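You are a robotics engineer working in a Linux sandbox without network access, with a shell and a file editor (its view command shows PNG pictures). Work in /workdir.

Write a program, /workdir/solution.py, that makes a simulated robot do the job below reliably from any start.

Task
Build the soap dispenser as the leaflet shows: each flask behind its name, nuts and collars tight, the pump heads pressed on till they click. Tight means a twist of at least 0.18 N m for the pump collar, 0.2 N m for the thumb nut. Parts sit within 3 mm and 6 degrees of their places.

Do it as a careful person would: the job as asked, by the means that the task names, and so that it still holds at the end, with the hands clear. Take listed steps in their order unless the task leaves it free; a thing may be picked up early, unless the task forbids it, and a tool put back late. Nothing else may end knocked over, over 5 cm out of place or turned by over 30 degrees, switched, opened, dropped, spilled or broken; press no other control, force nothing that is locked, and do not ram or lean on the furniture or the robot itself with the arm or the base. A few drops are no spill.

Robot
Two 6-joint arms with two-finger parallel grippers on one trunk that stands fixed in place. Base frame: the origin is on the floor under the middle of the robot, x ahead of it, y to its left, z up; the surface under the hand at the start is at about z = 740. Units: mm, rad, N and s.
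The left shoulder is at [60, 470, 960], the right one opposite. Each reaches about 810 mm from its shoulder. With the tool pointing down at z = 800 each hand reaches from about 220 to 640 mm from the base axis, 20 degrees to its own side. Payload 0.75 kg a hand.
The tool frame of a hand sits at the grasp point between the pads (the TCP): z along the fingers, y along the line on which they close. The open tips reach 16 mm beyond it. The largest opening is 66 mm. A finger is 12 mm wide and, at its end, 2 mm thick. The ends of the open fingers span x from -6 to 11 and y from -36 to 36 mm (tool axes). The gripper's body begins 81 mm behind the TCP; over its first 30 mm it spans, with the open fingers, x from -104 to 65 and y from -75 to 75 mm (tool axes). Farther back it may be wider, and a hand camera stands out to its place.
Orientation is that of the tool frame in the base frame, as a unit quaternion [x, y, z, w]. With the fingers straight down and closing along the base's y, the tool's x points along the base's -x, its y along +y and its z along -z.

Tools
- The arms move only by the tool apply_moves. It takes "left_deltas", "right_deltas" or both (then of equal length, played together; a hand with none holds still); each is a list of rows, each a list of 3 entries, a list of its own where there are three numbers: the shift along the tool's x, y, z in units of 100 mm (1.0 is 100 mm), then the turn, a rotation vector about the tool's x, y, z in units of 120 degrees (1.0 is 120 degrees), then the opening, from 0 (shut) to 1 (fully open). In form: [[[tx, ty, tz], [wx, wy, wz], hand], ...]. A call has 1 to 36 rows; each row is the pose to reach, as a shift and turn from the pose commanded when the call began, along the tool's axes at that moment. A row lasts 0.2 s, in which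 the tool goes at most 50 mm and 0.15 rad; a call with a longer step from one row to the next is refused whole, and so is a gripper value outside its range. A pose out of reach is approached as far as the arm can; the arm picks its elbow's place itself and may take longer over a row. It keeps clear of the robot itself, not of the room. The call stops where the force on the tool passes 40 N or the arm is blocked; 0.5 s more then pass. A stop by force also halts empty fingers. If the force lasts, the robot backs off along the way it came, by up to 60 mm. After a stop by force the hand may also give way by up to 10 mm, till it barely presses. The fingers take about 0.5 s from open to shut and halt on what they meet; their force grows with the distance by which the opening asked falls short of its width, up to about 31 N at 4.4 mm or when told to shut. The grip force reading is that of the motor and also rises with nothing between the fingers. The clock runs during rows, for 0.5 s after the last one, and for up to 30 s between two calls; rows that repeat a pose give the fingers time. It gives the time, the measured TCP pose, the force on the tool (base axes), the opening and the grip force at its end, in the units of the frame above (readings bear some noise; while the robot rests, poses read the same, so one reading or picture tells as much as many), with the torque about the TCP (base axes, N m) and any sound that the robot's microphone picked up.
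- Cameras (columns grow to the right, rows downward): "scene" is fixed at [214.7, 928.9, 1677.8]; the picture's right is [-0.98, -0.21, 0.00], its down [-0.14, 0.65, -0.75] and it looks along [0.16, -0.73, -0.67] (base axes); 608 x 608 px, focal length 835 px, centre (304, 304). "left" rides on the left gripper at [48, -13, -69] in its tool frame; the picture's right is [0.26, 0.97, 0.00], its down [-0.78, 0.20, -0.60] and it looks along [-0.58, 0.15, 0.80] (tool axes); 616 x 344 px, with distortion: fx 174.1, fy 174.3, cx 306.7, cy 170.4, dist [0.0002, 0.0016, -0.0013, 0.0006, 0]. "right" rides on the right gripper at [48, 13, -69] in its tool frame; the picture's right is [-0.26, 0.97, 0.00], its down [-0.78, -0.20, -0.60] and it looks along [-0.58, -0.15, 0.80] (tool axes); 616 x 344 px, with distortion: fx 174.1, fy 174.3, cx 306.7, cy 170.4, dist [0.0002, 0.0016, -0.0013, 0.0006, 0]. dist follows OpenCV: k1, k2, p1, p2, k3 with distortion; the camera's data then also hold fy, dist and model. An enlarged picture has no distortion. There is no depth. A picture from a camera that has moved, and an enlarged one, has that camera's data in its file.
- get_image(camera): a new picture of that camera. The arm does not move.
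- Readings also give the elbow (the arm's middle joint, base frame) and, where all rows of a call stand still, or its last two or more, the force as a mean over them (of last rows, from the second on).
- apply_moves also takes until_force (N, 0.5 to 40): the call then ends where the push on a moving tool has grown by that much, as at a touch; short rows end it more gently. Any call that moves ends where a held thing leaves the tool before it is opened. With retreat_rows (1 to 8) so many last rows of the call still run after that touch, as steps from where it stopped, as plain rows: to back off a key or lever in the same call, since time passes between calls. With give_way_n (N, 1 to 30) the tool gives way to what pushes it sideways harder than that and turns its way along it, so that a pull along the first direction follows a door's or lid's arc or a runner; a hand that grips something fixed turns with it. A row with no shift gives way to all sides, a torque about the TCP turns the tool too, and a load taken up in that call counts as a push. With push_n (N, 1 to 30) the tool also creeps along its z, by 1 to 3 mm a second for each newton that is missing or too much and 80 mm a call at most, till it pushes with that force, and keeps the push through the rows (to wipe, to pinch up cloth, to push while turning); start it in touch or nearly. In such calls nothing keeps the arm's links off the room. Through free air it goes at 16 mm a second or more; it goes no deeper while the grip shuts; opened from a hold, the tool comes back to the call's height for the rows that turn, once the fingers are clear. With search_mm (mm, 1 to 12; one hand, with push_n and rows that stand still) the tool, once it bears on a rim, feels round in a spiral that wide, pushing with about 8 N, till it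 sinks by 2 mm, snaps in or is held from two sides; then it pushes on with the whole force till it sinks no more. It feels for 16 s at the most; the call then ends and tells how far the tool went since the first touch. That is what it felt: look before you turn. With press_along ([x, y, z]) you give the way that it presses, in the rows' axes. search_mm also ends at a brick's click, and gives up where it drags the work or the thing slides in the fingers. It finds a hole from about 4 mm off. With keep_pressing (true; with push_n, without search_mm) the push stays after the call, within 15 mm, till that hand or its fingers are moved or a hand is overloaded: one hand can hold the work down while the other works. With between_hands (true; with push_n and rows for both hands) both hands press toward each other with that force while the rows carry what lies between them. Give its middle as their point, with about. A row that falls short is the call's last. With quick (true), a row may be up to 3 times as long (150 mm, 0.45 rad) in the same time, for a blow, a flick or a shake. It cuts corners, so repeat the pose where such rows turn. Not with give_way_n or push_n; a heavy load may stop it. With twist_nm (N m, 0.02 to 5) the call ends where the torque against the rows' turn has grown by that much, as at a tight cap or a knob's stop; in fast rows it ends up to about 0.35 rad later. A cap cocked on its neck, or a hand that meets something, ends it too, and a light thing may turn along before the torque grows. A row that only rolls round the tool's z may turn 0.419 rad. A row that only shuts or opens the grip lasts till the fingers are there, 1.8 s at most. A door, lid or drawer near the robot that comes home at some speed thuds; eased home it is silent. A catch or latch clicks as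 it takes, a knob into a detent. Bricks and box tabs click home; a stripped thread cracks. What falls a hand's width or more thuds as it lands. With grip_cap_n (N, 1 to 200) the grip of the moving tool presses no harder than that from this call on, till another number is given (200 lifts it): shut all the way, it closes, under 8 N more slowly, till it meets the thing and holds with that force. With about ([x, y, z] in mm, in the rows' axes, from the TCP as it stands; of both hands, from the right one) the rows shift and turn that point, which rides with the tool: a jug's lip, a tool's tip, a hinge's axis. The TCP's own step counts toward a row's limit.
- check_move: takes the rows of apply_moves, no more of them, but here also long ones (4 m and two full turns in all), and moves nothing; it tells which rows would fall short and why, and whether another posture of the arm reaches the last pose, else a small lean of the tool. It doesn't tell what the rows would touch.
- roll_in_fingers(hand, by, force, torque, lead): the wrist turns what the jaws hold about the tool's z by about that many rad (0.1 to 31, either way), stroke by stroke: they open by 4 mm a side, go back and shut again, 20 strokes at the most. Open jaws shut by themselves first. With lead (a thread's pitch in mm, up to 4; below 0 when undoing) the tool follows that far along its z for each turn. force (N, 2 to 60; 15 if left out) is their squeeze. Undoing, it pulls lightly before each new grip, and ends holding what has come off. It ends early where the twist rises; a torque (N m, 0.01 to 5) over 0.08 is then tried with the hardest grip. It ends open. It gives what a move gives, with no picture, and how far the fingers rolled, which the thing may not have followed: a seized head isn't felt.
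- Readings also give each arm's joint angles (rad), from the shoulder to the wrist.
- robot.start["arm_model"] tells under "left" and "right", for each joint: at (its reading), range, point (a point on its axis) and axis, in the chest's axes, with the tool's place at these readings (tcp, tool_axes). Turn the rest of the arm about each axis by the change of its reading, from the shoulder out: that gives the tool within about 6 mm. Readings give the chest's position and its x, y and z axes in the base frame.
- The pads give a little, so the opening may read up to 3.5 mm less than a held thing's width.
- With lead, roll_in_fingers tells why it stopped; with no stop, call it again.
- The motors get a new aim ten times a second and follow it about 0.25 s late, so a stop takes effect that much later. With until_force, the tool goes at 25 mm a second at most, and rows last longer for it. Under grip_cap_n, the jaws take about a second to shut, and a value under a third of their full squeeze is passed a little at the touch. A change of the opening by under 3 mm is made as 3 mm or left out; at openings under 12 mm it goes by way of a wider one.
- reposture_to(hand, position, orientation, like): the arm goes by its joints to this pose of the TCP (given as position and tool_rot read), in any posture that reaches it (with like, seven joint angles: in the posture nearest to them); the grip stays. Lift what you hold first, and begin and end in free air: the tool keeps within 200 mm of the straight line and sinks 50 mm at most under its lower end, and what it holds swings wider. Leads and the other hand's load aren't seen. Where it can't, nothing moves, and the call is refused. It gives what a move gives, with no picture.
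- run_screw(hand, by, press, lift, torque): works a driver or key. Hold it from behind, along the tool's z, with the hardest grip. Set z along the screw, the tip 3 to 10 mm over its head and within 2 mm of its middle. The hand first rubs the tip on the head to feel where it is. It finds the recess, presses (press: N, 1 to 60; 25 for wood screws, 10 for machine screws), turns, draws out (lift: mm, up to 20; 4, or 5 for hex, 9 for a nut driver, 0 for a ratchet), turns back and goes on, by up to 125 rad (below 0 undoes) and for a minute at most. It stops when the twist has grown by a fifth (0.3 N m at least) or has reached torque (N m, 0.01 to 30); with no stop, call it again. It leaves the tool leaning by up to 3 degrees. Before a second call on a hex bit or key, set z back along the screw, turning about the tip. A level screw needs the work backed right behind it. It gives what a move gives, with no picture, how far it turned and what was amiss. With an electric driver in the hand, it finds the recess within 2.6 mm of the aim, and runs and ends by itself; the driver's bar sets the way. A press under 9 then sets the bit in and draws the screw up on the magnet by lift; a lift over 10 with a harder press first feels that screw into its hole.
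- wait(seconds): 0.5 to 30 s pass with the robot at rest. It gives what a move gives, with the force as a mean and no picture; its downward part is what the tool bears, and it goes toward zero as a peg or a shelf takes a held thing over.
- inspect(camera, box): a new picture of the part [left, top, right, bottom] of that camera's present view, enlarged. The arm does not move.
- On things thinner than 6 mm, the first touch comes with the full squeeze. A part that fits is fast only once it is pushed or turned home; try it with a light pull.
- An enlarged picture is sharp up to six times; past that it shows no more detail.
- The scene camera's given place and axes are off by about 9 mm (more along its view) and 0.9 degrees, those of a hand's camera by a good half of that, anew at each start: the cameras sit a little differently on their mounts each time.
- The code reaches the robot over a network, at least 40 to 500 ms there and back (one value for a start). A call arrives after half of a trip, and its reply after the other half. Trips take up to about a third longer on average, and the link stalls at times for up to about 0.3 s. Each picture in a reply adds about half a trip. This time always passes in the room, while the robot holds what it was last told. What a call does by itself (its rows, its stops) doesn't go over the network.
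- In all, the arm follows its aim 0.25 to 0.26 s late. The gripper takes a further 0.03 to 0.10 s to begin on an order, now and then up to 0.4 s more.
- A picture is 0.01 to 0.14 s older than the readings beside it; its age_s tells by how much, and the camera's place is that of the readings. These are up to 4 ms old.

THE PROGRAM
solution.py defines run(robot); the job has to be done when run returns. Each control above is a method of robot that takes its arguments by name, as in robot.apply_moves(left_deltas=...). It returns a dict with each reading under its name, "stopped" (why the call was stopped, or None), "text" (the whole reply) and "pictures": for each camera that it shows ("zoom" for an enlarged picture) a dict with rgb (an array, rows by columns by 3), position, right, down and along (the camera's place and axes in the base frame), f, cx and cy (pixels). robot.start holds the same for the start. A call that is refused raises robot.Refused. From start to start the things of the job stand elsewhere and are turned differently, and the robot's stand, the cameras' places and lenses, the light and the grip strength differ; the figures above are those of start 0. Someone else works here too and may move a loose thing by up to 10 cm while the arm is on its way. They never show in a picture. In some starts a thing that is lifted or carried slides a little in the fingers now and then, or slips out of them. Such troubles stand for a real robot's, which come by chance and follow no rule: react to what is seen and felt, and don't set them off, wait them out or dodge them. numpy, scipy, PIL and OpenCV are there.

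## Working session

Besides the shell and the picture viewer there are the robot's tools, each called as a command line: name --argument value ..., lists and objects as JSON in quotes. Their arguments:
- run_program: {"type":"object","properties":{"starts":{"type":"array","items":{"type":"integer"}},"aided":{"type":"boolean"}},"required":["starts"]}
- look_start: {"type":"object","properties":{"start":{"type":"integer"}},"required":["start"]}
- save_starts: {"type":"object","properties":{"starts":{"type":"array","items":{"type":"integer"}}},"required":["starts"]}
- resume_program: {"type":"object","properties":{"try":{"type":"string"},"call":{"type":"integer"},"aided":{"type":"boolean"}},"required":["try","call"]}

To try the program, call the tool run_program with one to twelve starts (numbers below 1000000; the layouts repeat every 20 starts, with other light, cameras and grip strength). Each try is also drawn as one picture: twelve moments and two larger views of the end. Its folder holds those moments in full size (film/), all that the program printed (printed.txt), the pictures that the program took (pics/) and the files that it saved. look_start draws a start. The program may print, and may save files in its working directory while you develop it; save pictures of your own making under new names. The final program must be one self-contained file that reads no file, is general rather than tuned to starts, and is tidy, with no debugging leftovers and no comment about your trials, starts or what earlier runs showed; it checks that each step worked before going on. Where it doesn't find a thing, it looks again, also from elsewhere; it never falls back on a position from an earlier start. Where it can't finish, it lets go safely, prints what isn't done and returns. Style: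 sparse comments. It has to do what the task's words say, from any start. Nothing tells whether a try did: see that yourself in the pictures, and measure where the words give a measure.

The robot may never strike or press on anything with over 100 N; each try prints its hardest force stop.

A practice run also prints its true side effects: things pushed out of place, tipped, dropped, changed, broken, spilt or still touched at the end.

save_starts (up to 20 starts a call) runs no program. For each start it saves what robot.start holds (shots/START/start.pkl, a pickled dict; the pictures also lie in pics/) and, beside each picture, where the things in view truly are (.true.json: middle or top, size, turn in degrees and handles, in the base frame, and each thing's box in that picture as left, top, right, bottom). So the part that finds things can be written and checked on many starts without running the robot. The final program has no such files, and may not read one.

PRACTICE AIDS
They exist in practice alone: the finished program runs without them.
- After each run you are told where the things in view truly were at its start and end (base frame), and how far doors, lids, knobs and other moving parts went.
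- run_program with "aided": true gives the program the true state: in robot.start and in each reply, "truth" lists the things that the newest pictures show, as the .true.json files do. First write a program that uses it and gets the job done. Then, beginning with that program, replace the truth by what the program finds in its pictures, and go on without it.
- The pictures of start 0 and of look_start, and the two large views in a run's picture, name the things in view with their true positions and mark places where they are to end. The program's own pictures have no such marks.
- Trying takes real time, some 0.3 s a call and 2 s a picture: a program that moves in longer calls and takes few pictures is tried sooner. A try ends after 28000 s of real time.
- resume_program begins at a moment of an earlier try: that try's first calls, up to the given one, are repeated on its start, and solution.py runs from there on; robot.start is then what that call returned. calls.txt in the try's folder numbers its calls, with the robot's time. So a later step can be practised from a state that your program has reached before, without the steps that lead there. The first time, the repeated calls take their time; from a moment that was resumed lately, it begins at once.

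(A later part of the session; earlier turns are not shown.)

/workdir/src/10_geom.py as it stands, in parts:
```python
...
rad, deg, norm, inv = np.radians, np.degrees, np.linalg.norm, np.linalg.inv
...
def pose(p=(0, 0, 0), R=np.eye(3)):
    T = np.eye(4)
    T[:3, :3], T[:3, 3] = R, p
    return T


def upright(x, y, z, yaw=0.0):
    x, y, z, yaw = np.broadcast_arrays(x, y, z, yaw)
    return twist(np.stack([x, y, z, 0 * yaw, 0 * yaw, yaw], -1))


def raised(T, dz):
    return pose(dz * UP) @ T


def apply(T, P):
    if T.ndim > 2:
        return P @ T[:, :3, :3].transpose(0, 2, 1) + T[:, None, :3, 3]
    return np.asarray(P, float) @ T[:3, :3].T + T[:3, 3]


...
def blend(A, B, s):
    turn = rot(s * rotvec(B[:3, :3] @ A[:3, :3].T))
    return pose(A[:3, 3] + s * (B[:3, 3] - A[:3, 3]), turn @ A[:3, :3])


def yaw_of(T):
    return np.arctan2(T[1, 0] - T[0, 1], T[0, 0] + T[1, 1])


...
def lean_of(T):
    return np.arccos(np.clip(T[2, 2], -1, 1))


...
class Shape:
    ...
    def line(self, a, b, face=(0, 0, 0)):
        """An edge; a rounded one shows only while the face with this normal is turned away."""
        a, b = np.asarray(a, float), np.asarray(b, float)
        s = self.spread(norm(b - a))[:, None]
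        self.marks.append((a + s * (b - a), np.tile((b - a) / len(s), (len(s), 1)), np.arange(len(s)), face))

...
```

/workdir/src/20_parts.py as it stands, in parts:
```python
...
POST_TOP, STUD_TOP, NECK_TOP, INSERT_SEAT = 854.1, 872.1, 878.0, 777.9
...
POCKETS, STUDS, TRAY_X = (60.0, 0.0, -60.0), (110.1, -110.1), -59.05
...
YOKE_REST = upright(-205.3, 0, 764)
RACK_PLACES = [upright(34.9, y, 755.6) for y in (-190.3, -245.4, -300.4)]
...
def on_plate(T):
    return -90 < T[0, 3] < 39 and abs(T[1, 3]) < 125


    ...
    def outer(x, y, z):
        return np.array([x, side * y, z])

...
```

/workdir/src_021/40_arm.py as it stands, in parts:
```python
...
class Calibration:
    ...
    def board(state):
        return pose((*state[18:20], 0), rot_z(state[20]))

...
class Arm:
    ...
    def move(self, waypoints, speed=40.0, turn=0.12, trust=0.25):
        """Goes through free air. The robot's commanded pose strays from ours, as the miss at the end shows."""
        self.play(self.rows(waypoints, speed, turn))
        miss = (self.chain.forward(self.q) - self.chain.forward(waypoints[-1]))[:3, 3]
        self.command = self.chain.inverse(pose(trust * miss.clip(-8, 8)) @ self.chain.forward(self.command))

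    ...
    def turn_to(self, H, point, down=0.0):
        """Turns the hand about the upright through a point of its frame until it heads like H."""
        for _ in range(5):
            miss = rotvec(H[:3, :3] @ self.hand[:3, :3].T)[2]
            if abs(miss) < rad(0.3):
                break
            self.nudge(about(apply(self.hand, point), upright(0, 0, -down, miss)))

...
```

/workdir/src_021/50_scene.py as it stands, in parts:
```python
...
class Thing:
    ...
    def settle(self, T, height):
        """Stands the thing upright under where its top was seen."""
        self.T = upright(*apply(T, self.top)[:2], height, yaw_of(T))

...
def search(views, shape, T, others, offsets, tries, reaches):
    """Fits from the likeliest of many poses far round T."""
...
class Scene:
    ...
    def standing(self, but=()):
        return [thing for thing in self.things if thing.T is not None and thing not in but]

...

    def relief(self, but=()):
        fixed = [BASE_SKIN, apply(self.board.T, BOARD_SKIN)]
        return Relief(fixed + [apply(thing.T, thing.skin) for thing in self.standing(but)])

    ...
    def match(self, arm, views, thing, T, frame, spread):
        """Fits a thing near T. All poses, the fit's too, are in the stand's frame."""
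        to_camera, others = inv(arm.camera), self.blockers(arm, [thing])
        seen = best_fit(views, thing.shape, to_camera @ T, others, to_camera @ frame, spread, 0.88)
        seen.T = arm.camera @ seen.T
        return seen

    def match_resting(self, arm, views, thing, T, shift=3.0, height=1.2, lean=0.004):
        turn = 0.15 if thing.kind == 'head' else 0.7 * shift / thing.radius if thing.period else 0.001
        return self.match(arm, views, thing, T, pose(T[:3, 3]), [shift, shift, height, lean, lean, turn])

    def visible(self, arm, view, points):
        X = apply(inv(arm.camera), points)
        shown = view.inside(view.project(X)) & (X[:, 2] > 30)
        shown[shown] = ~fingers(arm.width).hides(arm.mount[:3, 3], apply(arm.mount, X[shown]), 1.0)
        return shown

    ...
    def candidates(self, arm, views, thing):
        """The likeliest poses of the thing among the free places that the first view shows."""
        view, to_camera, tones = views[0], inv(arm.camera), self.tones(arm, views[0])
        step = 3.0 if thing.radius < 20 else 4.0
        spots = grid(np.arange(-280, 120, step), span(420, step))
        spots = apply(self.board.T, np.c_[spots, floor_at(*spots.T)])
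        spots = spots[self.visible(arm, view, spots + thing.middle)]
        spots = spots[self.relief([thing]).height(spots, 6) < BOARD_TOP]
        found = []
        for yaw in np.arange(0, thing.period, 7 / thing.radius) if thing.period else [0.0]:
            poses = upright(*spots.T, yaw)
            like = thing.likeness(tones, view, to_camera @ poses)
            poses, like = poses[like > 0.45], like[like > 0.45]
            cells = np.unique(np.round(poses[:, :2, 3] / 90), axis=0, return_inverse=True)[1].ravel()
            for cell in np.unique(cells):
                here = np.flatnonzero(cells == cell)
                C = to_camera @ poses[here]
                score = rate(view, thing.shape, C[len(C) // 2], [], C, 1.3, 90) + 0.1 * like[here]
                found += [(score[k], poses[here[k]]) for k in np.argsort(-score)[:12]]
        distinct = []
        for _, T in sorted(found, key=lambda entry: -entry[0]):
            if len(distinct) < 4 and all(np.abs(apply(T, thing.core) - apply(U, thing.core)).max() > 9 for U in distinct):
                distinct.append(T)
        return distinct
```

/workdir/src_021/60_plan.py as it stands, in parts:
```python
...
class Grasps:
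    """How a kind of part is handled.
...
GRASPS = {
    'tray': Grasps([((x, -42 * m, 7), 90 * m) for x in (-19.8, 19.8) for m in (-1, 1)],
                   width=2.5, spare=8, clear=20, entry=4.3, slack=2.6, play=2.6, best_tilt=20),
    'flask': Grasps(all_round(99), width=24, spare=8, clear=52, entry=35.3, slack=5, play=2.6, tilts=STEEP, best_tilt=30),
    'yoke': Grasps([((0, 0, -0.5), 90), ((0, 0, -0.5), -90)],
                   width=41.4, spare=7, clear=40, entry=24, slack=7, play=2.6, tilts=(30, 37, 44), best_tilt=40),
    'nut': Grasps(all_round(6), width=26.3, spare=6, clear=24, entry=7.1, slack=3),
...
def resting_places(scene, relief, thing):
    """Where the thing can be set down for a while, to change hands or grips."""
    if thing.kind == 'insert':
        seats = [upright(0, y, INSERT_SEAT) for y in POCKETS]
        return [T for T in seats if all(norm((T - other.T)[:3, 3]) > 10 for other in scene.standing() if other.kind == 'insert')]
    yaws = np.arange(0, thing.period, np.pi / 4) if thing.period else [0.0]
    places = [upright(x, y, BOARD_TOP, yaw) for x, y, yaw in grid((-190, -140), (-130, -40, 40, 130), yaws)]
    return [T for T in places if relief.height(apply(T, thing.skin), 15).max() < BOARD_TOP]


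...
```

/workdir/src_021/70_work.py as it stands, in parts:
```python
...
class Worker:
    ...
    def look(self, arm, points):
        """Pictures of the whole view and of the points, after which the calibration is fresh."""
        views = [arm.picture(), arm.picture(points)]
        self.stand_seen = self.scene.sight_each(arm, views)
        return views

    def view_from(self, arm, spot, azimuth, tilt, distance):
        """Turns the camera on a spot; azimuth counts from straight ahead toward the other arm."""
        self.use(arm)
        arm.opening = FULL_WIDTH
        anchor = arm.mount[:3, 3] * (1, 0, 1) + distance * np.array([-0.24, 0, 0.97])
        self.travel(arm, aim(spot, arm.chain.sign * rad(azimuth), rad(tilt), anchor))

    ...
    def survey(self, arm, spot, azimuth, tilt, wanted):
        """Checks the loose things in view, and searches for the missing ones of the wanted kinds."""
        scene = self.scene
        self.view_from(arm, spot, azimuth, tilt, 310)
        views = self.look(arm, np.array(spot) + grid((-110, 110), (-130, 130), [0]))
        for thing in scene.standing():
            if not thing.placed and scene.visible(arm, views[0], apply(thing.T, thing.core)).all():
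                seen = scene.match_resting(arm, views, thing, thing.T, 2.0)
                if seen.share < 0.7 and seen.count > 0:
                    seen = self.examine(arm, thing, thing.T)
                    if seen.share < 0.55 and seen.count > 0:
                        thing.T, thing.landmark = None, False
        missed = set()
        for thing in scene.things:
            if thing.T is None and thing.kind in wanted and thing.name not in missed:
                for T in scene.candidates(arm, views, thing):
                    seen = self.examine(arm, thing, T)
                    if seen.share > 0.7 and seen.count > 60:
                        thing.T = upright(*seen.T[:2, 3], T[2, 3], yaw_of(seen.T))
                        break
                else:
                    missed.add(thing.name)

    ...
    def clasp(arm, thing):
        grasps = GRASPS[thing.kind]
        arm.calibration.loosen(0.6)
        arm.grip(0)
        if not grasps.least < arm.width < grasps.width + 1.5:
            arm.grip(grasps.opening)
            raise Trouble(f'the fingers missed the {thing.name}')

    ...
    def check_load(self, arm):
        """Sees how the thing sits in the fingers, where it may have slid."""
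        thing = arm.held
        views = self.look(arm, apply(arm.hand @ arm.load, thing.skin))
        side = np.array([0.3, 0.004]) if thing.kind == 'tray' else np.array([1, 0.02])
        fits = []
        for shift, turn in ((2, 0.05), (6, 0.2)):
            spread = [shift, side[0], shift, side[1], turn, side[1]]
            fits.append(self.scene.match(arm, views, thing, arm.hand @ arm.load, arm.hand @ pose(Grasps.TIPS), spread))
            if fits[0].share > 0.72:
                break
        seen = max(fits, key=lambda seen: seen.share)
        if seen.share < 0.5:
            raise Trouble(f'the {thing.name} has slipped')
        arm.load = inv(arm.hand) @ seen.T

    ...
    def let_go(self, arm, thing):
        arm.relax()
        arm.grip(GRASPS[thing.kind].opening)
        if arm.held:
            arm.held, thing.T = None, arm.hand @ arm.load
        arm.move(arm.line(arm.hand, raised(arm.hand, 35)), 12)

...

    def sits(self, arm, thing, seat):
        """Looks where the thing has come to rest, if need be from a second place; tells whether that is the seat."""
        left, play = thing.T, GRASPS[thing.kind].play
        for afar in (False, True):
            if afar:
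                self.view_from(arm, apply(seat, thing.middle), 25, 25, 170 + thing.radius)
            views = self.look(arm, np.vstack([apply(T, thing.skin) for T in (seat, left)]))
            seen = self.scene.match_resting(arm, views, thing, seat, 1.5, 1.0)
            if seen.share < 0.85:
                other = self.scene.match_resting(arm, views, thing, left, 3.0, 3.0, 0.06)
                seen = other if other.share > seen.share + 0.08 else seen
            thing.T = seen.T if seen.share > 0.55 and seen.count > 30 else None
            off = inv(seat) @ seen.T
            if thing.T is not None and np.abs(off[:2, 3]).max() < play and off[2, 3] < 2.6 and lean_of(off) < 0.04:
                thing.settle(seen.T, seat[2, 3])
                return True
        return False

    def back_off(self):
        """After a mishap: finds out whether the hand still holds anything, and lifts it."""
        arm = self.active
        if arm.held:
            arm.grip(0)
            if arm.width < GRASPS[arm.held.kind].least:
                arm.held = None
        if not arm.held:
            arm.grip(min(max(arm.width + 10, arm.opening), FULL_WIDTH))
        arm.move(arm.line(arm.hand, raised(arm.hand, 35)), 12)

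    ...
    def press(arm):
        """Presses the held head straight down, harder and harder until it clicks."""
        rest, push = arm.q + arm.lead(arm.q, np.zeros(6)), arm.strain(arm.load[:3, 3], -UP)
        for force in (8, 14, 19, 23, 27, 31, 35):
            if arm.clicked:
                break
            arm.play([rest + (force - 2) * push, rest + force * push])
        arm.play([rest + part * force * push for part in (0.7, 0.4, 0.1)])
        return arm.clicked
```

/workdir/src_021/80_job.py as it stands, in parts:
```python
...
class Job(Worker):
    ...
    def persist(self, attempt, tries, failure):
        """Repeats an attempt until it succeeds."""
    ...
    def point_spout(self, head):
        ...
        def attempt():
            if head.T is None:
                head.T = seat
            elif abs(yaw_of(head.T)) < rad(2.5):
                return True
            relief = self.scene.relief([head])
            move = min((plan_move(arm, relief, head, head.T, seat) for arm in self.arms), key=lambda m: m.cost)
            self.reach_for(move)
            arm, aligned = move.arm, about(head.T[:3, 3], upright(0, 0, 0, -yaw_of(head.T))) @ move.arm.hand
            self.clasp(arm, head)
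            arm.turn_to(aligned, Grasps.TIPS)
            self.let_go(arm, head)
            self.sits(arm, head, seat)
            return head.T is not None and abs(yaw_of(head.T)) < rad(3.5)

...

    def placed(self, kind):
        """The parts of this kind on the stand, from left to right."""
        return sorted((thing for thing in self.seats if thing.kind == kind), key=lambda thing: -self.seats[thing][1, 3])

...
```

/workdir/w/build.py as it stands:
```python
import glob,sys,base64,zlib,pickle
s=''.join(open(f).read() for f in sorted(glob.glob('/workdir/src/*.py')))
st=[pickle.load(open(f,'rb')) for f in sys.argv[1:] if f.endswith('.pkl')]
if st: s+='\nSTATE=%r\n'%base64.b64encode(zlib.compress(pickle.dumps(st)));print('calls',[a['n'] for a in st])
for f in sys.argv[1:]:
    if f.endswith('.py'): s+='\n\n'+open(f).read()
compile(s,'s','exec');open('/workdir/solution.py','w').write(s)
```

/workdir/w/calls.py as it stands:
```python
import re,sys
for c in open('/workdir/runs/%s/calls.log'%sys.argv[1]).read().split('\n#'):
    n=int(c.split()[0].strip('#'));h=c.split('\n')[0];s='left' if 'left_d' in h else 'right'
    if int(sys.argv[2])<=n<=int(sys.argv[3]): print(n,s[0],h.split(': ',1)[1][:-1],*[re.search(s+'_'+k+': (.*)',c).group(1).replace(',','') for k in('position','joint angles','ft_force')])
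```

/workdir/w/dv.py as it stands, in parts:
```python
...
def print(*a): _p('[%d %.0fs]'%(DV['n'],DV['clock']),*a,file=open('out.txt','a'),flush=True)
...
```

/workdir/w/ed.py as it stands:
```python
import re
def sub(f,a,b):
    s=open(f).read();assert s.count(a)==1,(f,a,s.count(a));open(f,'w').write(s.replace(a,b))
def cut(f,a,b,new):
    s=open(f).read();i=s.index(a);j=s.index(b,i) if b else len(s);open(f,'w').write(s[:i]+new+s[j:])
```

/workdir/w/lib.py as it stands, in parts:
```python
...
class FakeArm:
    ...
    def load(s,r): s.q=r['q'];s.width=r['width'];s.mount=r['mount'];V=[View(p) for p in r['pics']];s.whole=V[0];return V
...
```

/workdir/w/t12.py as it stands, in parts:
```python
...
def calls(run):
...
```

```bash
cd /workdir && grep -n "put head" runs/021_start52/out.txt; grep -nE "STEP FAILED" runs/021_start52/out.txt; awk '/put head/{c++} c>=1' runs/021_start52/out.txt | grep -vE "sight|torque grew|stops so far" | cut -c1-200 | tail -60
```

```text
615:[1072 1570s] put head -0.2 -0.1 898.2 ========
684:[1169 1660s] STEP FAILED press_heads a spout does not point over the tray
[1072 1570s] put head -0.2 -0.1 898.2 ========
[1072 1570s] survey right (-130, -240, 760)
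[1075 1576s] reach_for head right cost 1.5 direct True tilt 30 az -2 at -123.0 -178.6 752.0
[1078 1579s]   match head 0.85/233 0.8 -1.6 -0.2 -0.1 -0.0 -0.7 @ -123.7 -178.3 752.0
[1081 1581s]   match head 0.89/260 -0.3 1.2 -0.3 -0.0 -0.1 -0.2 @ -122.6 -180.2 751.8
[1085 1586s] reach_for -> None 0.9 -0.7 1.1
[1086 1587s] take -> None width 23.8
[1089 1591s]   match head 0.86/216 -0.7 -0.1 0.5 0.5 -0.4 -0.3 @ -2.7 -0.0 942.1
[1092 1593s]   match head 0.66/165 -0.1 0.0 0.2 0.2 -0.3 0.4 @ -1.6 3.4 929.7
[1092 1593s]   match head 0.66/166 -0.1 0.0 0.2 0.2 -0.3 0.4 @ -1.6 3.4 929.7
[1093 1593s]   match insert 0.92/49 0.7 -0.1 0.1 0.0 0.1 -0.0 @ -0.1 0.8 777.9
[1093 1593s]   match collar 0.90/181 0.8 0.5 -0.6 -0.0 -0.2 0.0 @ -0.2 -0.1 866.9
[1093 1593s]   centre 0.9 0.7
[1093 1593s]   pose err -2.0 2.9 31.4 0.9 -0.9 -0.0 az 0
[1105 1605s]   feel head True |0.3 -0.4 20.2 f2|-0.0 -1.2 16.1 f3|0.2 -1.0 12.3 f2|0.7 -0.0 11.9 f2|1.1 0.1 10.6 f4|1.0 0.2 9.1 f2|1.0 -0.3 6.1 f2|0.6 -1.0 3.5 f3|0.9 -0.9 2.3 f3|1.0 -0.6 0.4 f2|1.7 0
[1107 1607s]    TEXT heard: snap
[1108 1608s] press -> True 2.1 1.2 897.3 0.9 -1.5 -0.2 F -1.7 -3.2 2.4 T [0.02, 0.12, -0.01]
[1113 1612s]   match head 0.84/237 0.2 0.6 -0.6 0.0 -0.1 10.4 @ 0.7 0.6 898.2
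[1113 1612s]   match head 0.88/245 -1.4 -0.4 0.3 -0.9 1.0 10.6 @ 2.6 1.7 897.1
[1113 1612s] sits -> True head 0.1 0.6 0.0 0.0 0.0 10.4
[1113 1612s] reach_for head right cost 0.5 direct True tilt 37 az 10 at 0.8 1.2 898.2
[1116 1614s]   match head 0.93/263 -0.1 0.1 0.1 0.0 0.0 -2.3 @ 0.8 1.2 898.2
[1119 1616s]   match head 0.83/241 0.2 -0.1 -0.5 0.0 -0.0 -0.2 @ 0.7 1.3 898.3
[1123 1621s] reach_for -> None -0.4 -1.1 0.5
[1131 1627s]   match head 0.82/233 -0.5 0.1 -0.3 0.1 -0.0 8.1 @ 0.7 0.6 898.2
[1131 1627s]   match head 0.87/245 -0.4 -0.3 -0.2 0.5 -0.4 0.5 @ 0.9 1.2 897.8
[1131 1627s] sits -> True head -0.6 0.1 0.0 0.0 0.0 8.1
[1131 1627s] reach_for head right cost 0.5 direct True tilt 30 az 38 at 0.1 0.7 898.2
[1134 1630s]   match head 0.87/238 0.3 -0.2 -0.4 -0.0 -0.0 -1.9 @ 0.1 0.7 898.2
[1137 1633s]   match head 0.85/240 0.0 -0.2 0.2 -0.0 -0.1 0.5 @ 0.4 0.5 897.8
[1142 1638s] reach_for -> None -0.3 0.8 -0.8
[1151 1645s]   match head 0.91/253 -0.5 -0.3 -0.3 -0.0 -0.1 6.5 @ 0.7 0.6 898.2
[1151 1645s] sits -> True head -0.6 -0.3 0.0 0.0 0.0 6.5
[1151 1645s] reach_for head right cost 0.5 direct True tilt 30 az 37 at 0.1 0.3 898.2
[1154 1647s]   match head 0.90/244 -0.0 0.2 -0.4 0.0 -0.1 -0.2 @ 0.1 0.3 898.2
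[1157 1650s]   match head 0.84/239 -0.2 -0.1 0.4 -0.0 -0.1 0.3 @ 0.1 0.5 897.8
[1161 1654s] reach_for -> None 1.4 -1.0 0.9
[1169 1660s]   match head 0.92/252 -0.4 -0.5 -0.2 -0.0 -0.1 5.5 @ 0.7 0.6 898.2
[1169 1660s] sits -> True head -0.4 -0.4 0.0 0.0 0.0 5.5
[1169 1660s] STEP FAILED press_heads a spout does not point over the tray
[1169 1660s] back_off 
[1172 1668s] END real 3286 moves 2968 pics 237
```

```bash
cd /workdir && for d in runs/018_start* runs/021_start*; do echo "$d: $(grep -E 'sits -> .* head' $d/out.txt | awk '{print $5"/"$NF}' | tr '\n' ' ')"; done
```

```text
runs/018_start40: True/0.2 True/0.6 True/0.7 True/-0.6 
runs/018_start41: True/0.7 True/-0.6 True/-3.1 True/0.1 False/-1.2 True/1.0 
runs/018_start42: True/2.9 True/0.4 False/-0.9 True/-0.1 True/1.3 
runs/018_start43: False/-0.1 True/-2.7 True/3.2 True/-0.6 True/0.4 False/0.3 False/lost 
runs/018_start44: True/-0.4 True/0.7 True/-1.3 True/0.6 True/2.2 
runs/018_start45: 
runs/018_start46: False/lost True/-2.4 False/lost True/-0.4 False/1.0 False/1.4 True/-2.7 False/-0.9 
runs/018_start47: True/-4.5 True/0.2 True/0.4 True/1.2 True/-1.2 True/-0.6 
runs/018_start48: 
runs/018_start49: True/1.0 True/4.4 True/2.3 True/-1.1 
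runs/018_start50: True/1.8 False/0.0 True/0.3 True/2.2 
runs/018_start51: True/-0.3 True/-2.9 True/1.0 True/-3.1 True/-0.8 
runs/021_start52: True/10.4 True/8.1 True/6.5 True/5.5 
runs/021_start53: True/-0.8 True/-1.4 True/1.6 True/1.0 
runs/021_start54: True/-0.5 False/1.6 True/0.7 True/0.2 True/0.4 
runs/021_start55: True/0.5 True/3.9 True/0.3 True/0.6 
runs/021_start56: 
runs/021_start57: 
runs/021_start58: 
runs/021_start59: True/0.9 True/0.1 True/-3.3 True/1.9 True/-0.1 True/1.0 
runs/021_start60: True/0.6 True/0.7 True/2.6 True/0.2 
runs/021_start61: True/0.6 True/4.1 True/1.1 True/1.2 True/0.2 
runs/021_start62: True/0.3 True/-0.6 True/-0.9 True/0.4 True/-0.2 
runs/021_start63: 
```

```bash
cd /workdir && python3 w/calls.py 021_start52 1123 1130 | cut -c1-220; python3 w/calls.py 021_start52 1142 1150 | cut -c1-220; for s in 55 59 61; do grep -nE "sits -> .* head|reach_for head" runs/021_start$s/out.txt | cut -c1-120; done
```

```text
1123 r 1 [492.2 -42.9 927.5] [0.932 0.653 0.0 1.18 -0.616 0.93 1.038] [0.0 -2.1 2.2]
1124 r 1 [492.3 -42.7 927.2] [0.934 0.654 0.0 1.18 -0.621 0.93 1.045] [-4.4 -5.9 2.1]
1125 r 1 [491.2 -41.6 927.4] [0.953 0.703 0.0 1.087 -0.641 1.049 1.143] [-5.8 -8.4 1.1]
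1126 r 1 [491.5 -41.5 927.4] [0.955 0.714 0.0 1.07 -0.641 1.066 1.152] [-5.9 -9.9 2.7]
1127 r 1 [491.7 -40.9 927.3] [0.955 0.709 0.0 1.08 -0.646 1.056 1.154] [5.3 9.0 4.4]
1128 r 1 [491.7 -41.0 927.3] [0.955 0.709 0.0 1.08 -0.648 1.056 1.154] [1.7 3.8 0.0]
1129 r 3 [490.7 -42.9 957.2] [0.955 0.679 0.0 1.031 -0.623 1.121 1.093] [0.4 0.7 -5.0]
1142 r 1 [494.1 -43.4 926.3] [0.822 0.604 0.0 1.22 -0.192 0.808 0.253] [1.0 0.5 3.7]
1143 r 1 [494.0 -43.2 926.2] [0.822 0.604 0.0 1.22 -0.19 0.808 0.253] [0.5 -1.4 2.9]
1144 r 1 [493.8 -43.6 926.2] [0.843 0.613 0.0 1.206 -0.278 0.838 0.422] [-5.1 -7.9 3.0]
1145 r 1 [493.8 -43.6 926.2] [0.845 0.613 0.0 1.206 -0.281 0.838 0.426] [-5.4 -7.2 1.6]
1146 r 1 [494.0 -43.5 926.2] [0.846 0.616 0.0 1.201 -0.286 0.843 0.44] [-5.8 -8.0 2.2]
1147 r 1 [494.9 -42.8 926.4] [0.846 0.616 0.0 1.203 -0.29 0.834 0.438] [4.5 3.2 3.6]
1148 r 1 [495.0 -42.6 926.4] [0.846 0.616 0.0 1.203 -0.29 0.833 0.438] [3.8 3.4 1.0]
1149 r 3 [494.9 -43.8 956.0] [0.846 0.59 0.0 1.147 -0.276 0.915 0.405] [0.7 1.1 -4.2]
660:[1139 1664s] reach_for head left cost 0.9 direct True tilt 37 az -29 at -122.2 -179.0 752.0
685:[1181 1716s] sits -> True head 0.6 0.2 0.0 0.0 0.0 0.5
690:[1185 1724s] reach_for head right cost 3.1 direct False tilt 30 az -170 at -124.0 -304.1 752.0
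710:[1218 1765s] sits -> True head 0.0 0.4 0.0 0.0 0.0 3.9
711:[1218 1765s] reach_for head left cost 0.5 direct True tilt 30 az -26 at -140.0 -129.6 752.0
737:[1257 1813s] sits -> True head 0.5 -0.2 0.0 0.0 0.0 0.3
742:[1261 1821s] reach_for head right cost 1.9 direct True tilt 37 az -0 at -124.2 -241.2 752.0
767:[1305 1864s] sits -> True head 0.8 0.1 0.0 0.0 0.0 0.6
1369:[1450 1886s] reach_for head left cost 0.6 direct True tilt 37 az -31 at -120.9 -179.1 752.0
1423:[1490 1930s] sits -> True head 0.6 -1.1 0.0 0.0 0.0 0.9
1430:[1494 1937s] reach_for head right cost 3.3 direct False tilt 30 az 166 at -147.0 -299.9 752.0
1469:[1523 1972s] sits -> True head 3.2 0.1 0.0 0.0 0.0 0.1
1470:[1523 1972s] reach_for head left cost 0.7 direct True tilt 30 az 25 at -137.8 -37.6 752.0
1525:[1563 2012s] sits -> True head -0.7 -1.2 0.0 0.0 0.0 -3.3
1526:[1563 2012s] reach_for head left cost 0.8 direct True tilt 37 az -33 at 0.5 57.6 898.2
1551:[1582 2027s] sits -> True head -0.2 -0.5 0.0 0.0 0.0 1.9
1558:[1586 2034s] reach_for head right cost 3.7 direct False tilt 20 az 21 at -121.6 -242.0 752.0
1599:[1617 2062s] sits -> True head 1.5 -1.3 0.0 0.0 0.0 -0.1
1600:[1617 2062s] reach_for head left cost 0.8 direct True tilt 37 az 15 at -188.0 -129.9 752.0
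1655:[1657 2102s] sits -> True head 0.3 -0.5 0.0 0.0 0.0 1.0
692:[1219 2023s] reach_for head left cost 0.5 direct True tilt 30 az -29 at -120.3 -179.9 752.0
717:[1261 2081s] sits -> True head 0.3 -0.3 0.0 0.0 0.0 0.6
722:[1265 2090s] reach_for head right cost 2.8 direct False tilt 30 az -180 at -118.6 -306.2 752.0
743:[1298 2139s] sits -> True head -3.9 3.5 0.0 0.0 0.0 4.1
744:[1298 2139s] reach_for head left cost 0.2 direct True tilt 30 az -161 at -184.8 -39.7 752.0
769:[1338 2197s] sits -> True head 0.2 -0.3 0.0 0.0 0.0 1.1
774:[1342 2205s] reach_for head right cost 3.2 direct False tilt 30 az 160 at -119.9 -243.0 752.0
794:[1371 2246s] sits -> True head -0.2 2.6 0.0 0.0 0.0 1.2
795:[1371 2246s] reach_for head left cost 0.4 direct True tilt 37 az -144 at -188.0 -41.7 752.0
820:[1412 2304s] sits -> True head 0.4 -0.1 0.0 0.0 0.0 0.2
```

```bash
cd /workdir && python3 - <<'E'
import re
def show(run,a,b,side):
    t=open(f'runs/{run}/calls.log').read()
    for m in re.finditer(r'#(\d+) (.*?)(?=\n#\d+ |\Z)',t,re.S):
        n=int(m.group(1))
        if a<=n<=b:
            g=lambda k:re.search(side+'_'+k+r': (.*)',m.group(2)).group(1)
            print(n,g('ft_force'),g('wrist_torque'),g('grip_width'),g('grasp_force'),g('tool_rot'))
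show('021_start52',1123,1129,'right');print()
show('021_start52',1142,1149,'right');print()
show('021_start52',1161,1167,'right');print()
show('021_start59',1573,1580,'left')
E
ls runs/021_start52 | grep -E "o11[0-9][0-9].*head" | tr '\n' ' '
```

```text
1123 [0.0, -2.1, 2.2] [-0.07, 0.09, -0.01] 36.7 0.1 [-0.082, 0.941, -0.001, 0.327]
1124 [-4.4, -5.9, 2.1] [0.05, -0.01, 0.1] 23.8 22.8 [-0.081, 0.941, -0.002, 0.328]
1125 [-5.8, -8.4, 1.1] [0.04, 0.03, 0.41] 23.8 23.1 [-0.024, 0.945, -0.023, 0.326]
1126 [-5.9, -9.9, 2.7] [-0.05, -0.03, 0.33] 23.8 23.0 [-0.017, 0.945, -0.026, 0.325]
1127 [5.3, 9.0, 4.4] [-0.21, 0.17, -0.12] 23.8 22.9 [-0.02, 0.944, -0.024, 0.327]
1128 [1.7, 3.8, 0.0] [-0.01, 0.0, 0.03] 36.7 0.1 [-0.02, 0.944, -0.024, 0.328]
1129 [0.4, 0.7, -5.0] [0.07, -0.1, -0.01] 36.7 0.0 [-0.024, 0.944, -0.027, 0.327]

1142 [1.0, 0.5, 3.7] [-0.13, 0.1, 0.03] 36.7 0.0 [-0.315, 0.911, 0.057, 0.259]
1143 [0.5, -1.4, 2.9] [-0.15, -0.03, 0.04] 23.4 23.2 [-0.315, 0.911, 0.057, 0.259]
1144 [-5.1, -7.9, 3.0] [0.13, -0.02, 0.4] 23.8 22.7 [-0.264, 0.926, 0.043, 0.265]
1145 [-5.4, -7.2, 1.6] [0.15, 0.01, 0.38] 23.8 22.8 [-0.264, 0.927, 0.042, 0.265]
1146 [-5.8, -8.0, 2.2] [0.09, -0.02, 0.42] 23.8 23.5 [-0.26, 0.928, 0.041, 0.265]
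1147 [4.5, 3.2, 3.6] [-0.11, 0.22, 0.0] 23.8 23.0 [-0.261, 0.926, 0.042, 0.269]
1148 [3.8, 3.4, 1.0] [-0.04, -0.06, 0.04] 36.7 0.1 [-0.261, 0.926, 0.042, 0.269]
1149 [0.7, 1.1, -4.2] [0.05, -0.1, -0.04] 36.7 0.1 [-0.264, 0.926, 0.039, 0.269]

1161 [0.5, 0.9, 2.8] [-0.07, 0.13, 0.03] 36.7 0.1 [-0.314, 0.912, 0.06, 0.258]
1162 [0.0, 0.2, 2.8] [-0.12, 0.16, -0.04] 23.8 23.0 [-0.314, 0.911, 0.061, 0.259]
1163 [-5.9, -6.9, 1.6] [0.09, -0.05, 0.4] 23.8 22.9 [-0.266, 0.926, 0.045, 0.263]
1164 [-6.3, -7.3, 2.2] [0.04, -0.06, 0.41] 23.8 23.2 [-0.26, 0.928, 0.043, 0.262]
1165 [-0.6, -0.4, -0.2] [-0.18, 0.06, 0.01] 23.8 22.8 [-0.265, 0.927, 0.044, 0.262]
1166 [1.3, 2.5, 1.0] [0.06, -0.11, -0.05] 36.7 0.0 [-0.261, 0.927, 0.046, 0.266]
1167 [-0.4, 0.4, -5.2] [0.11, -0.1, -0.04] 36.7 0.0 [-0.265, 0.927, 0.045, 0.262]

1573 [0.7, 0.1, 3.0] [0.05, 0.12, -0.02] 36.5 0.1 [0.233, 0.925, -0.066, 0.294]
1574 [1.6, -0.5, 2.6] [0.09, 0.09, 0.03] 36.5 0.0 [0.233, 0.925, -0.066, 0.294]
1575 [-2.6, 1.3, 2.2] [-0.11, -0.14, 0.09] 23.5 32.7 [0.232, 0.925, -0.066, 0.294]
1576 [2.7, -1.1, 7.5] [0.11, 0.39, -0.27] 23.5 33.7 [0.213, 0.928, -0.061, 0.299]
1577 [3.7, -1.7, 5.7] [-0.01, 0.21, -0.21] 23.5 33.1 [0.21, 0.929, -0.059, 0.3]
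1578 [1.2, -1.2, 3.0] [0.19, 0.43, -0.15] 23.5 33.7 [0.21, 0.928, -0.06, 0.301]
1579 [-3.6, 2.1, -1.0] [-0.06, -0.1, 0.03] 36.5 0.1 [0.211, 0.929, -0.057, 0.299]
1580 [1.4, -0.6, -3.6] [-0.12, -0.11, 0.07] 36.5 0.1 [0.215, 0.927, -0.06, 0.301]
o1113_7_head.jpg o1113_8_head.jpg o1116_9_head.jpg o1119_0_head.jpg o1131_1_head.jpg o1131_2_head.jpg o1134_3_head.jpg o1137_4_head.jpg o1151_5_head.jpg o1154_6_head.jpg o1157_7_head.jpg o1169_8_head.jpg 
```

```bash
cd /workdir && python3 - <<'E'
exec(open('w/ed.py').read())
W='src/70_work.py';S='src/50_scene.py';J='src/80_job.py';P='src/60_plan.py'
# 1 tray check
cut(W,"    def sits(self, arm, thing, seat):","    def back_off(self):",'''    def sits(self, arm, thing, seat):
        """Looks where the thing has come to rest, if need be from a second place; tells whether that is the seat."""
        left, play, tray = thing.T, GRASPS[thing.kind].play, thing.kind == 'tray'
        for afar in (True,) if tray else (False, True):
            if afar:
                self.view_from(arm, apply(seat, thing.middle), 25, 25, 170 + thing.radius)
            views = self.look(arm, np.vstack([apply(T, thing.skin) for T in (seat, left)]))
            if tray:
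                seen = self.scene.match(arm, views, thing, seat, seat, [1.5, 1.5, 1.5, 0.015, 0.04, 0.012])
            else:
                seen = self.scene.match_resting(arm, views, thing, seat, 1.5, 1.0)
            if seen.share < 0.85:
                other = self.scene.match_resting(arm, views, thing, left, 3.0, 3.0, 0.06)
                seen = other if other.share > seen.share + 0.08 else seen
            thing.T = seen.T if seen.share > 0.55 and seen.count > 30 else None
            off = inv(seat) @ seen.T
            rise = apply(off, thing.skin * (1, 1, 0))[:, 2].max()
            if thing.T is not None and np.abs(off[:2, 3]).max() < play and rise < 2.7 and lean_of(off) < 0.06:
                thing.settle(seen.T, seat[2, 3])
                return True
        return False

''')
# 2 homes
sub(S,'''        """The likeliest poses of the thing among the free places that the first view shows."""
        view, to_camera, tones = views[0], inv(arm.camera), self.tones(arm, views[0])
''','''        """The likeliest poses of the thing among the free places that the first view shows."""
        view, to_camera, tones = views[0], inv(arm.camera), self.tones(arm, views[0])
        distinct = [T for T in self.holders(thing) if self.visible(arm, view, apply(T, thing.core)).mean() > 0.5]
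        if thing.kind == 'insert':
            return distinct
''')
sub(S,'''        distinct = []
        for _, T in''','''        for _, T in''')
sub(S,'''    def relief(self, but=()):''','''    def holders(self, thing):
        """The free places that are made to hold such a thing."""
        places = [self.board.T @ T for T in {'yoke': [YOKE_REST], 'insert': RACK_PLACES}.get(thing.kind, ())]
        if thing.kind == 'insert':
            places += [upright(0, y, INSERT_SEAT) for y in POCKETS]
        taken = [other.T for other in self.standing() if other.kind == thing.kind]
        return [T for T in places if all(norm((T - U)[:3, 3]) > 15 for U in taken)]

    def relief(self, but=()):''')
sub(P,'''        seats = [upright(0, y, INSERT_SEAT) for y in POCKETS]
        return [T for T in seats if all(norm((T - other.T)[:3, 3]) > 10 for other in scene.standing() if other.kind == 'insert')]
''','''        return scene.holders(thing)
''')
sub(P,"entry=24, slack=7,","entry=24, slack=6,")
sub(W,'''            if not thing.placed and scene.visible(arm, views[0], apply(thing.T, thing.core)).all():
''','''            near = norm((thing.T - arm.camera)[:3, 3]) < 420
            if near and not thing.placed and scene.visible(arm, views[0], apply(thing.T, thing.core)).all():
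''')
# 3 roll
sub(W,'''        fits = []
        for shift, turn in ((2, 0.05), (6, 0.2)):
            spread = [shift, side[0], shift, side[1], turn, side[1]]
''','''        axis, fits = arm.load[:3, 2] * (thing.kind in ('head', 'flask')), []
        roll = np.r_[np.cross(arm.load[:3, 3] - Grasps.TIPS, axis), axis]
        for shift, turn in ((2, 0.05), (6, 0.2)):
            spread = np.diag([shift, side[0], shift, side[1], turn, side[1]]) ** 2 + turn ** 2 * np.outer(roll, roll)
''')
# 5 lift
sub(W,'''        thing.T, thing.landmark = None, False

    def check_load''','''        thing.T, thing.landmark = None, False
        arm.move(arm.line(arm.hand, raised(arm.hand, GRASPS[thing.kind].clear)), 10)

    def check_load''')
# press
sub(W,'''        for force in (8, 14, 19, 23, 27, 31, 35):
            if arm.clicked:
                break
            arm.play([rest + (force - 2) * push, rest + force * push])
        arm.play([rest + part * force * push for part in (0.7, 0.4, 0.1)])
        return arm.clicked''','''        try:
            for force in (8, 14, 19, 23, 27, 31, 35):
                if arm.clicked:
                    break
                arm.play([rest + (force - 2) * push, rest + force * push])
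            arm.play([rest + part * force * push for part in (0.7, 0.4, 0.1)])
        except Trouble:
            if not arm.clicked:
                raise
        return arm.clicked''')
# 4 spout
cut(J,"            arm, aligned = move.arm,","    def placed(self, kind):",'''            arm = move.arm
            self.clasp(arm, head)
            for _ in range(4):
                arm.turn_to(upright(0, 0, 0, -yaw_of(head.T)) @ arm.hand, Grasps.TIPS)
                halfway = blend(head.T, pose(head.T[:3, 3]), 0.5)
                seen = self.scene.match_resting(arm, self.look(arm, apply(seat, head.skin)), head, halfway, 1.5)
                if seen.share < 0.6 or abs(yaw_of(seen.T)) < rad(2):
                    break
                head.T = seen.T
            self.let_go(arm, head)
            self.sits(arm, head, seat)
            return head.T is not None and abs(yaw_of(head.T)) < rad(3.5)

        self.persist(attempt, 4, 'a spout does not point over the tray')

''')
E
grep -n "resting_places" src/*.py; grep -nE "sits -> (True|False) (yoke|tray)" runs/021_start*/out.txt | cut -c1-100 | head -30; grep -nE "sits -> False" runs/021_start*/out.txt | cut -c1-120
```

```text
src/60_plan.py:93:def resting_places(scene, relief, thing):
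src/60_plan.py:111:        places = [T for T in resting_places(scene, relief, thing) if norm((T - target)[:3, 3]) > 10]
src/70_work.py:265:        places = np.array([scene.board.T @ thing.origin] + resting_places(scene, scene.relief(), thing))
runs/021_start52/out.txt:40:[76 83s] sits -> True tray -2.2 -0.1 0.0 0.0 0.0 1.2
runs/021_start52/out.txt:155:[273 322s] sits -> True yoke 0.3 0.8 0.0 0.0 0.0 -0.4
runs/021_start53/out.txt:37:[72 74s] sits -> True tray 0.6 0.4 0.0 0.0 0.0 -0.2
runs/021_start53/out.txt:143:[240 249s] sits -> True yoke 0.6 1.2 0.0 0.0 0.0 -0.3
runs/021_start54/out.txt:40:[72 89s] sits -> True tray -1.3 -0.1 0.0 0.0 0.0 -0.3
runs/021_start54/out.txt:152:[252 322s] sits -> True yoke 1.0 0.3 0.0 0.0 0.0 0.0
runs/021_start55/out.txt:48:[80 96s] sits -> True tray 0.6 -0.1 0.0 0.0 0.0 -0.3
runs/021_start55/out.txt:163:[261 299s] sits -> True yoke 0.0 -0.8 0.0 0.0 0.0 0.6
runs/021_start56/out.txt:40:[72 75s] sits -> True tray -0.4 -0.2 0.0 0.0 0.0 -0.2
runs/021_start56/out.txt:158:[256 268s] sits -> False yoke 2.1 -0.8 9.6 -4.9 3.0 0.4
runs/021_start56/out.txt:179:[293 300s] sits -> True yoke -0.4 -0.9 0.0 0.0 0.0 0.1
runs/021_start57/out.txt:45:[93 112s] sits -> True tray 0.2 0.3 0.0 0.0 0.0 0.1
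runs/021_start57/out.txt:150:[256 276s] sits -> True yoke -0.0 -1.5 0.0 0.0 0.0 0.0
runs/021_start58/out.txt:36:[76 88s] sits -> True tray -0.9 0.2 0.0 0.0 0.0 0.7
runs/021_start58/out.txt:140:[241 269s] sits -> True yoke -0.5 0.9 0.0 0.0 0.0 0.4
runs/021_start59/out.txt:36:[72 71s] sits -> True tray -1.2 0.6 0.0 0.0 0.0 -0.1
runs/021_start59/out.txt:145:[248 247s] sits -> True yoke -0.8 1.0 0.0 0.0 0.0 0.1
runs/021_start60/out.txt:36:[70 77s] sits -> True tray -1.6 -0.3 0.0 0.0 0.0 0.3
runs/021_start60/out.txt:148:[249 288s] sits -> True yoke 1.6 0.9 0.0 0.0 0.0 0.5
runs/021_start61/out.txt:36:[74 94s] sits -> True tray 0.6 0.6 0.0 0.0 0.0 -0.1
runs/021_start61/out.txt:148:[246 320s] sits -> True yoke -1.1 1.0 0.0 0.0 0.0 -0.2
runs/021_start62/out.txt:40:[77 108s] sits -> True tray -1.8 1.1 0.0 0.0 0.0 0.5
runs/021_start62/out.txt:148:[246 334s] sits -> True yoke 1.0 -1.1 0.0 0.0 0.0 -0.0
runs/021_start63/out.txt:36:[72 92s] sits -> True tray 1.1 -0.9 0.0 0.0 0.0 -0.1
runs/021_start63/out.txt:149:[251 318s] sits -> True yoke 0.7 1.1 0.0 0.0 0.0 0.0
runs/021_start54/out.txt:704:[1200 1888s] sits -> False head -6.7 2.1 0.6 0.1 -0.2 1.6
runs/021_start56/out.txt:158:[256 268s] sits -> False yoke 2.1 -0.8 9.6 -4.9 3.0 0.4
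runs/021_start59/out.txt:926:[1110 1404s] sits -> False collar -1.2 -6.0 0.3 0.0 -0.0 -0.0
runs/021_start59/out.txt:1114:[1250 1613s] sits -> False collar 1.0 -8.8 0.4 -0.3 0.1 -0.7
```

```bash
cd /workdir && python3 - <<'E'
exec(open('w/ed.py').read())
sub('src/60_plan.py',"        return scene.holders(thing)\n","        return [T for T in scene.holders(thing) if on_plate(T)]\n")
E
cat w/mock.py | head -70; time BLOCK=head python3 w/mock.py 3 2>&1 | tail -8 | cut -c1-200
```

```text
# offline smoke test of solution.py: perfect kinematic arm, vision stubbed. usage: mock.py layout
import sys,pickle,os,json,time
import numpy as np
lay=int(sys.argv[1]);os.makedirs('/tmp/mock',exist_ok=True);os.chdir('/tmp/mock');os.system('rm -f /tmp/mock/*')
L={};exec(open('/workdir/w/lib.py').read(),L)
exec(compile(open('/workdir/solution.py').read(),'solution.py','exec'))
st=pickle.load(open(f'/workdir/shots/{lay}/start.pkl','rb'));B=L['board0'](L['truth0'](lay));PARTS=L['named0'](lay)
class Mock:
    class Refused(Exception): pass
    def __init__(s):
        s.start=st;s.r=dict(st);s.t=0;s.tw=0;s.floor=None;s.want=20
        s.cmd={k:pose(st[k+'_position'],Rotation.from_quat(st[k+'_tool_rot']).as_matrix()) for k in('left','right')}
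    def inspect(s,camera,box): s.t+=.15;return {'pictures':{'zoom':st['pictures'][camera]},'text':''}
    def apply_moves(s,**k):
        sd='left' if 'left_deltas' in k else 'right';rows=k[sd+'_deltas'];json.dumps(k);assert 1<=len(rows)<=36
        P=[np.eye(4)]+[twist(np.r_[np.array(r[0])*100,np.array(r[1])*rad(120)]) for r in rows]
        for a,b in zip(P,P[1:]):
            d=untwist(inv(a)@b);assert norm(d[:3])<=50 and norm(d[3:])<=.15,d
        assert all(0<=r[2]<=1 for r in rows)
        T=s.cmd[sd]=s.cmd[sd]@P[-1];s.t+=.2*len(rows)+.7;r=s.r=dict(s.r);r['stopped']=None;r['text']='';r['clock']=s.t
        if s.floor: T=raised(T,max(0,s.floor(T)))
        if 'twist_nm' in k:
            s.tw+=1
            if s.tw%8 in(6,7,0): r['stopped']='twist';r['text']='torque grew'
        if 'push' in os.environ.get('M','')+'push' and getattr(s,'pushing',0): r['text']='heard: snap'
        r[sd+'_position']=list(T[:3,3]);r[sd+'_tool_rot']=list(Rotation.from_matrix(T[:3,:3]).as_quat());r[sd+'_grip_width']=max(66*rows[-1][2],s.want-1.5)
        return r
M=Mock()
def cal(self,arm):
    arm.calibration=Calibration(arm.chain,B);self.view_from(arm,(-40,0,770),25,20,370);return True
Worker.calibrate=cal
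Scene.sight=lambda *a:True
Scene.match=lambda self,arm,views,thing,T,*a,**k:Fit(T,1.0,200,np.eye(6)*1e-4)
def sv(self,arm,spot,az,tilt,wanted):
    self.view_from(arm,spot,az,tilt,310)
    for t in self.scene.things:
        if t.T is None and t.kind in wanted and not any(a.held is t for a in self.arms):
            for i,(n,k,T) in enumerate(PARTS):
                if k==t.kind and (k!='flask' or n==t.name): t.T=T;PARTS.pop(i);break
Worker.survey=sv
_tk=Worker.reach_for
def tk(self,m): M.want=GRASPS[m.thing.kind].width;M.pushing=0;return _tk(self,m)
Worker.reach_for=tk
_sk=Arm.lower
def sk(arm,point,goal,least,*a,**k):
    M.k=getattr(M,'k',0)+1;blk=8*(least<0 and os.environ.get('BLOCK')==arm.held.kind and M.k%16<9)
    M.floor=lambda T:goal[2]+blk-apply(T@HAND_IN_TOOL,point)[2]
    try: return _sk(arm,point,goal,least,*a,**k)
    finally: M.floor=None;M.cmd[arm.side]=arm.chain.forward(arm.q);arm.command=arm.q.copy()
Arm.lower=sk
_st=Arm.strain
def stn(self,*a): M.pushing=1;return _st(self,*a)*0
Arm.strain=stn
t0=time.time();run(M);sys.stdout.write('sim %.0f s, cpu %.0f s\n'%(M.t,time.time()-t0))
if os.path.exists('out.txt'): os.system('grep -A25 Traceback out.txt; tail -%s out.txt | cut -c1-200'%(sys.argv[2] if len(sys.argv)>2 else 2))
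[43 53s] sits -> True tray 0.0 0.0 0.0 0.0 0.0 0.0
[50 63s] END real 1 moves 0 pics 0
sim 63 s, cpu 1 s
real	0m2.589s
user	0m2.687s
sys	0m0.083s
```

```bash
cd /workdir && python3 w/build.py w/dv.py && time BLOCK=head python3 w/mock.py 3 2>&1 | tail -8 | cut -c1-200; python3 w/mock.py 7 2>&1 | tail -3 | cut -c1-200
cat > /tmp/t3.py <<'E'
# exercise candidates() for insert / yoke and point_spout offline
import sys,pickle,glob,numpy as np
exec(''.join(open(f).read() for f in sorted(glob.glob('/workdir/src/*.py'))))
s=Scene()
ins=[t for t in s.things if t.kind=='insert']
print(len(s.holders(ins[0])))
ins[0].T=None
print([T[:3,3].round() for T in s.holders(ins[0])])
y=[t for t in s.things if t.kind=='yoke'][0];print(s.holders(y));y.T=None;print(len(s.holders(y)), s.holders(s.things[0]))
E
python3 /tmp/t3.py
```

```text
[1403 1668s] CHECKPOINT clear_hands 1403
[1403 1668s] END real 28 moves 0 pics 0
sim 1668 s, cpu 28 s
[1042 1149s] CHECKPOINT clear_hands 1042
[1042 1149s] END real 21 moves 0 pics 0
sim 1149 s, cpu 21 s
3
[array([  35., -190.,  756.]), array([  0.,  60., 778.]), array([  0.,   0., 778.]), array([  0., -60., 778.])]
[]
1 []
real	0m29.853s
user	0m29.750s
sys	0m0.221s
```

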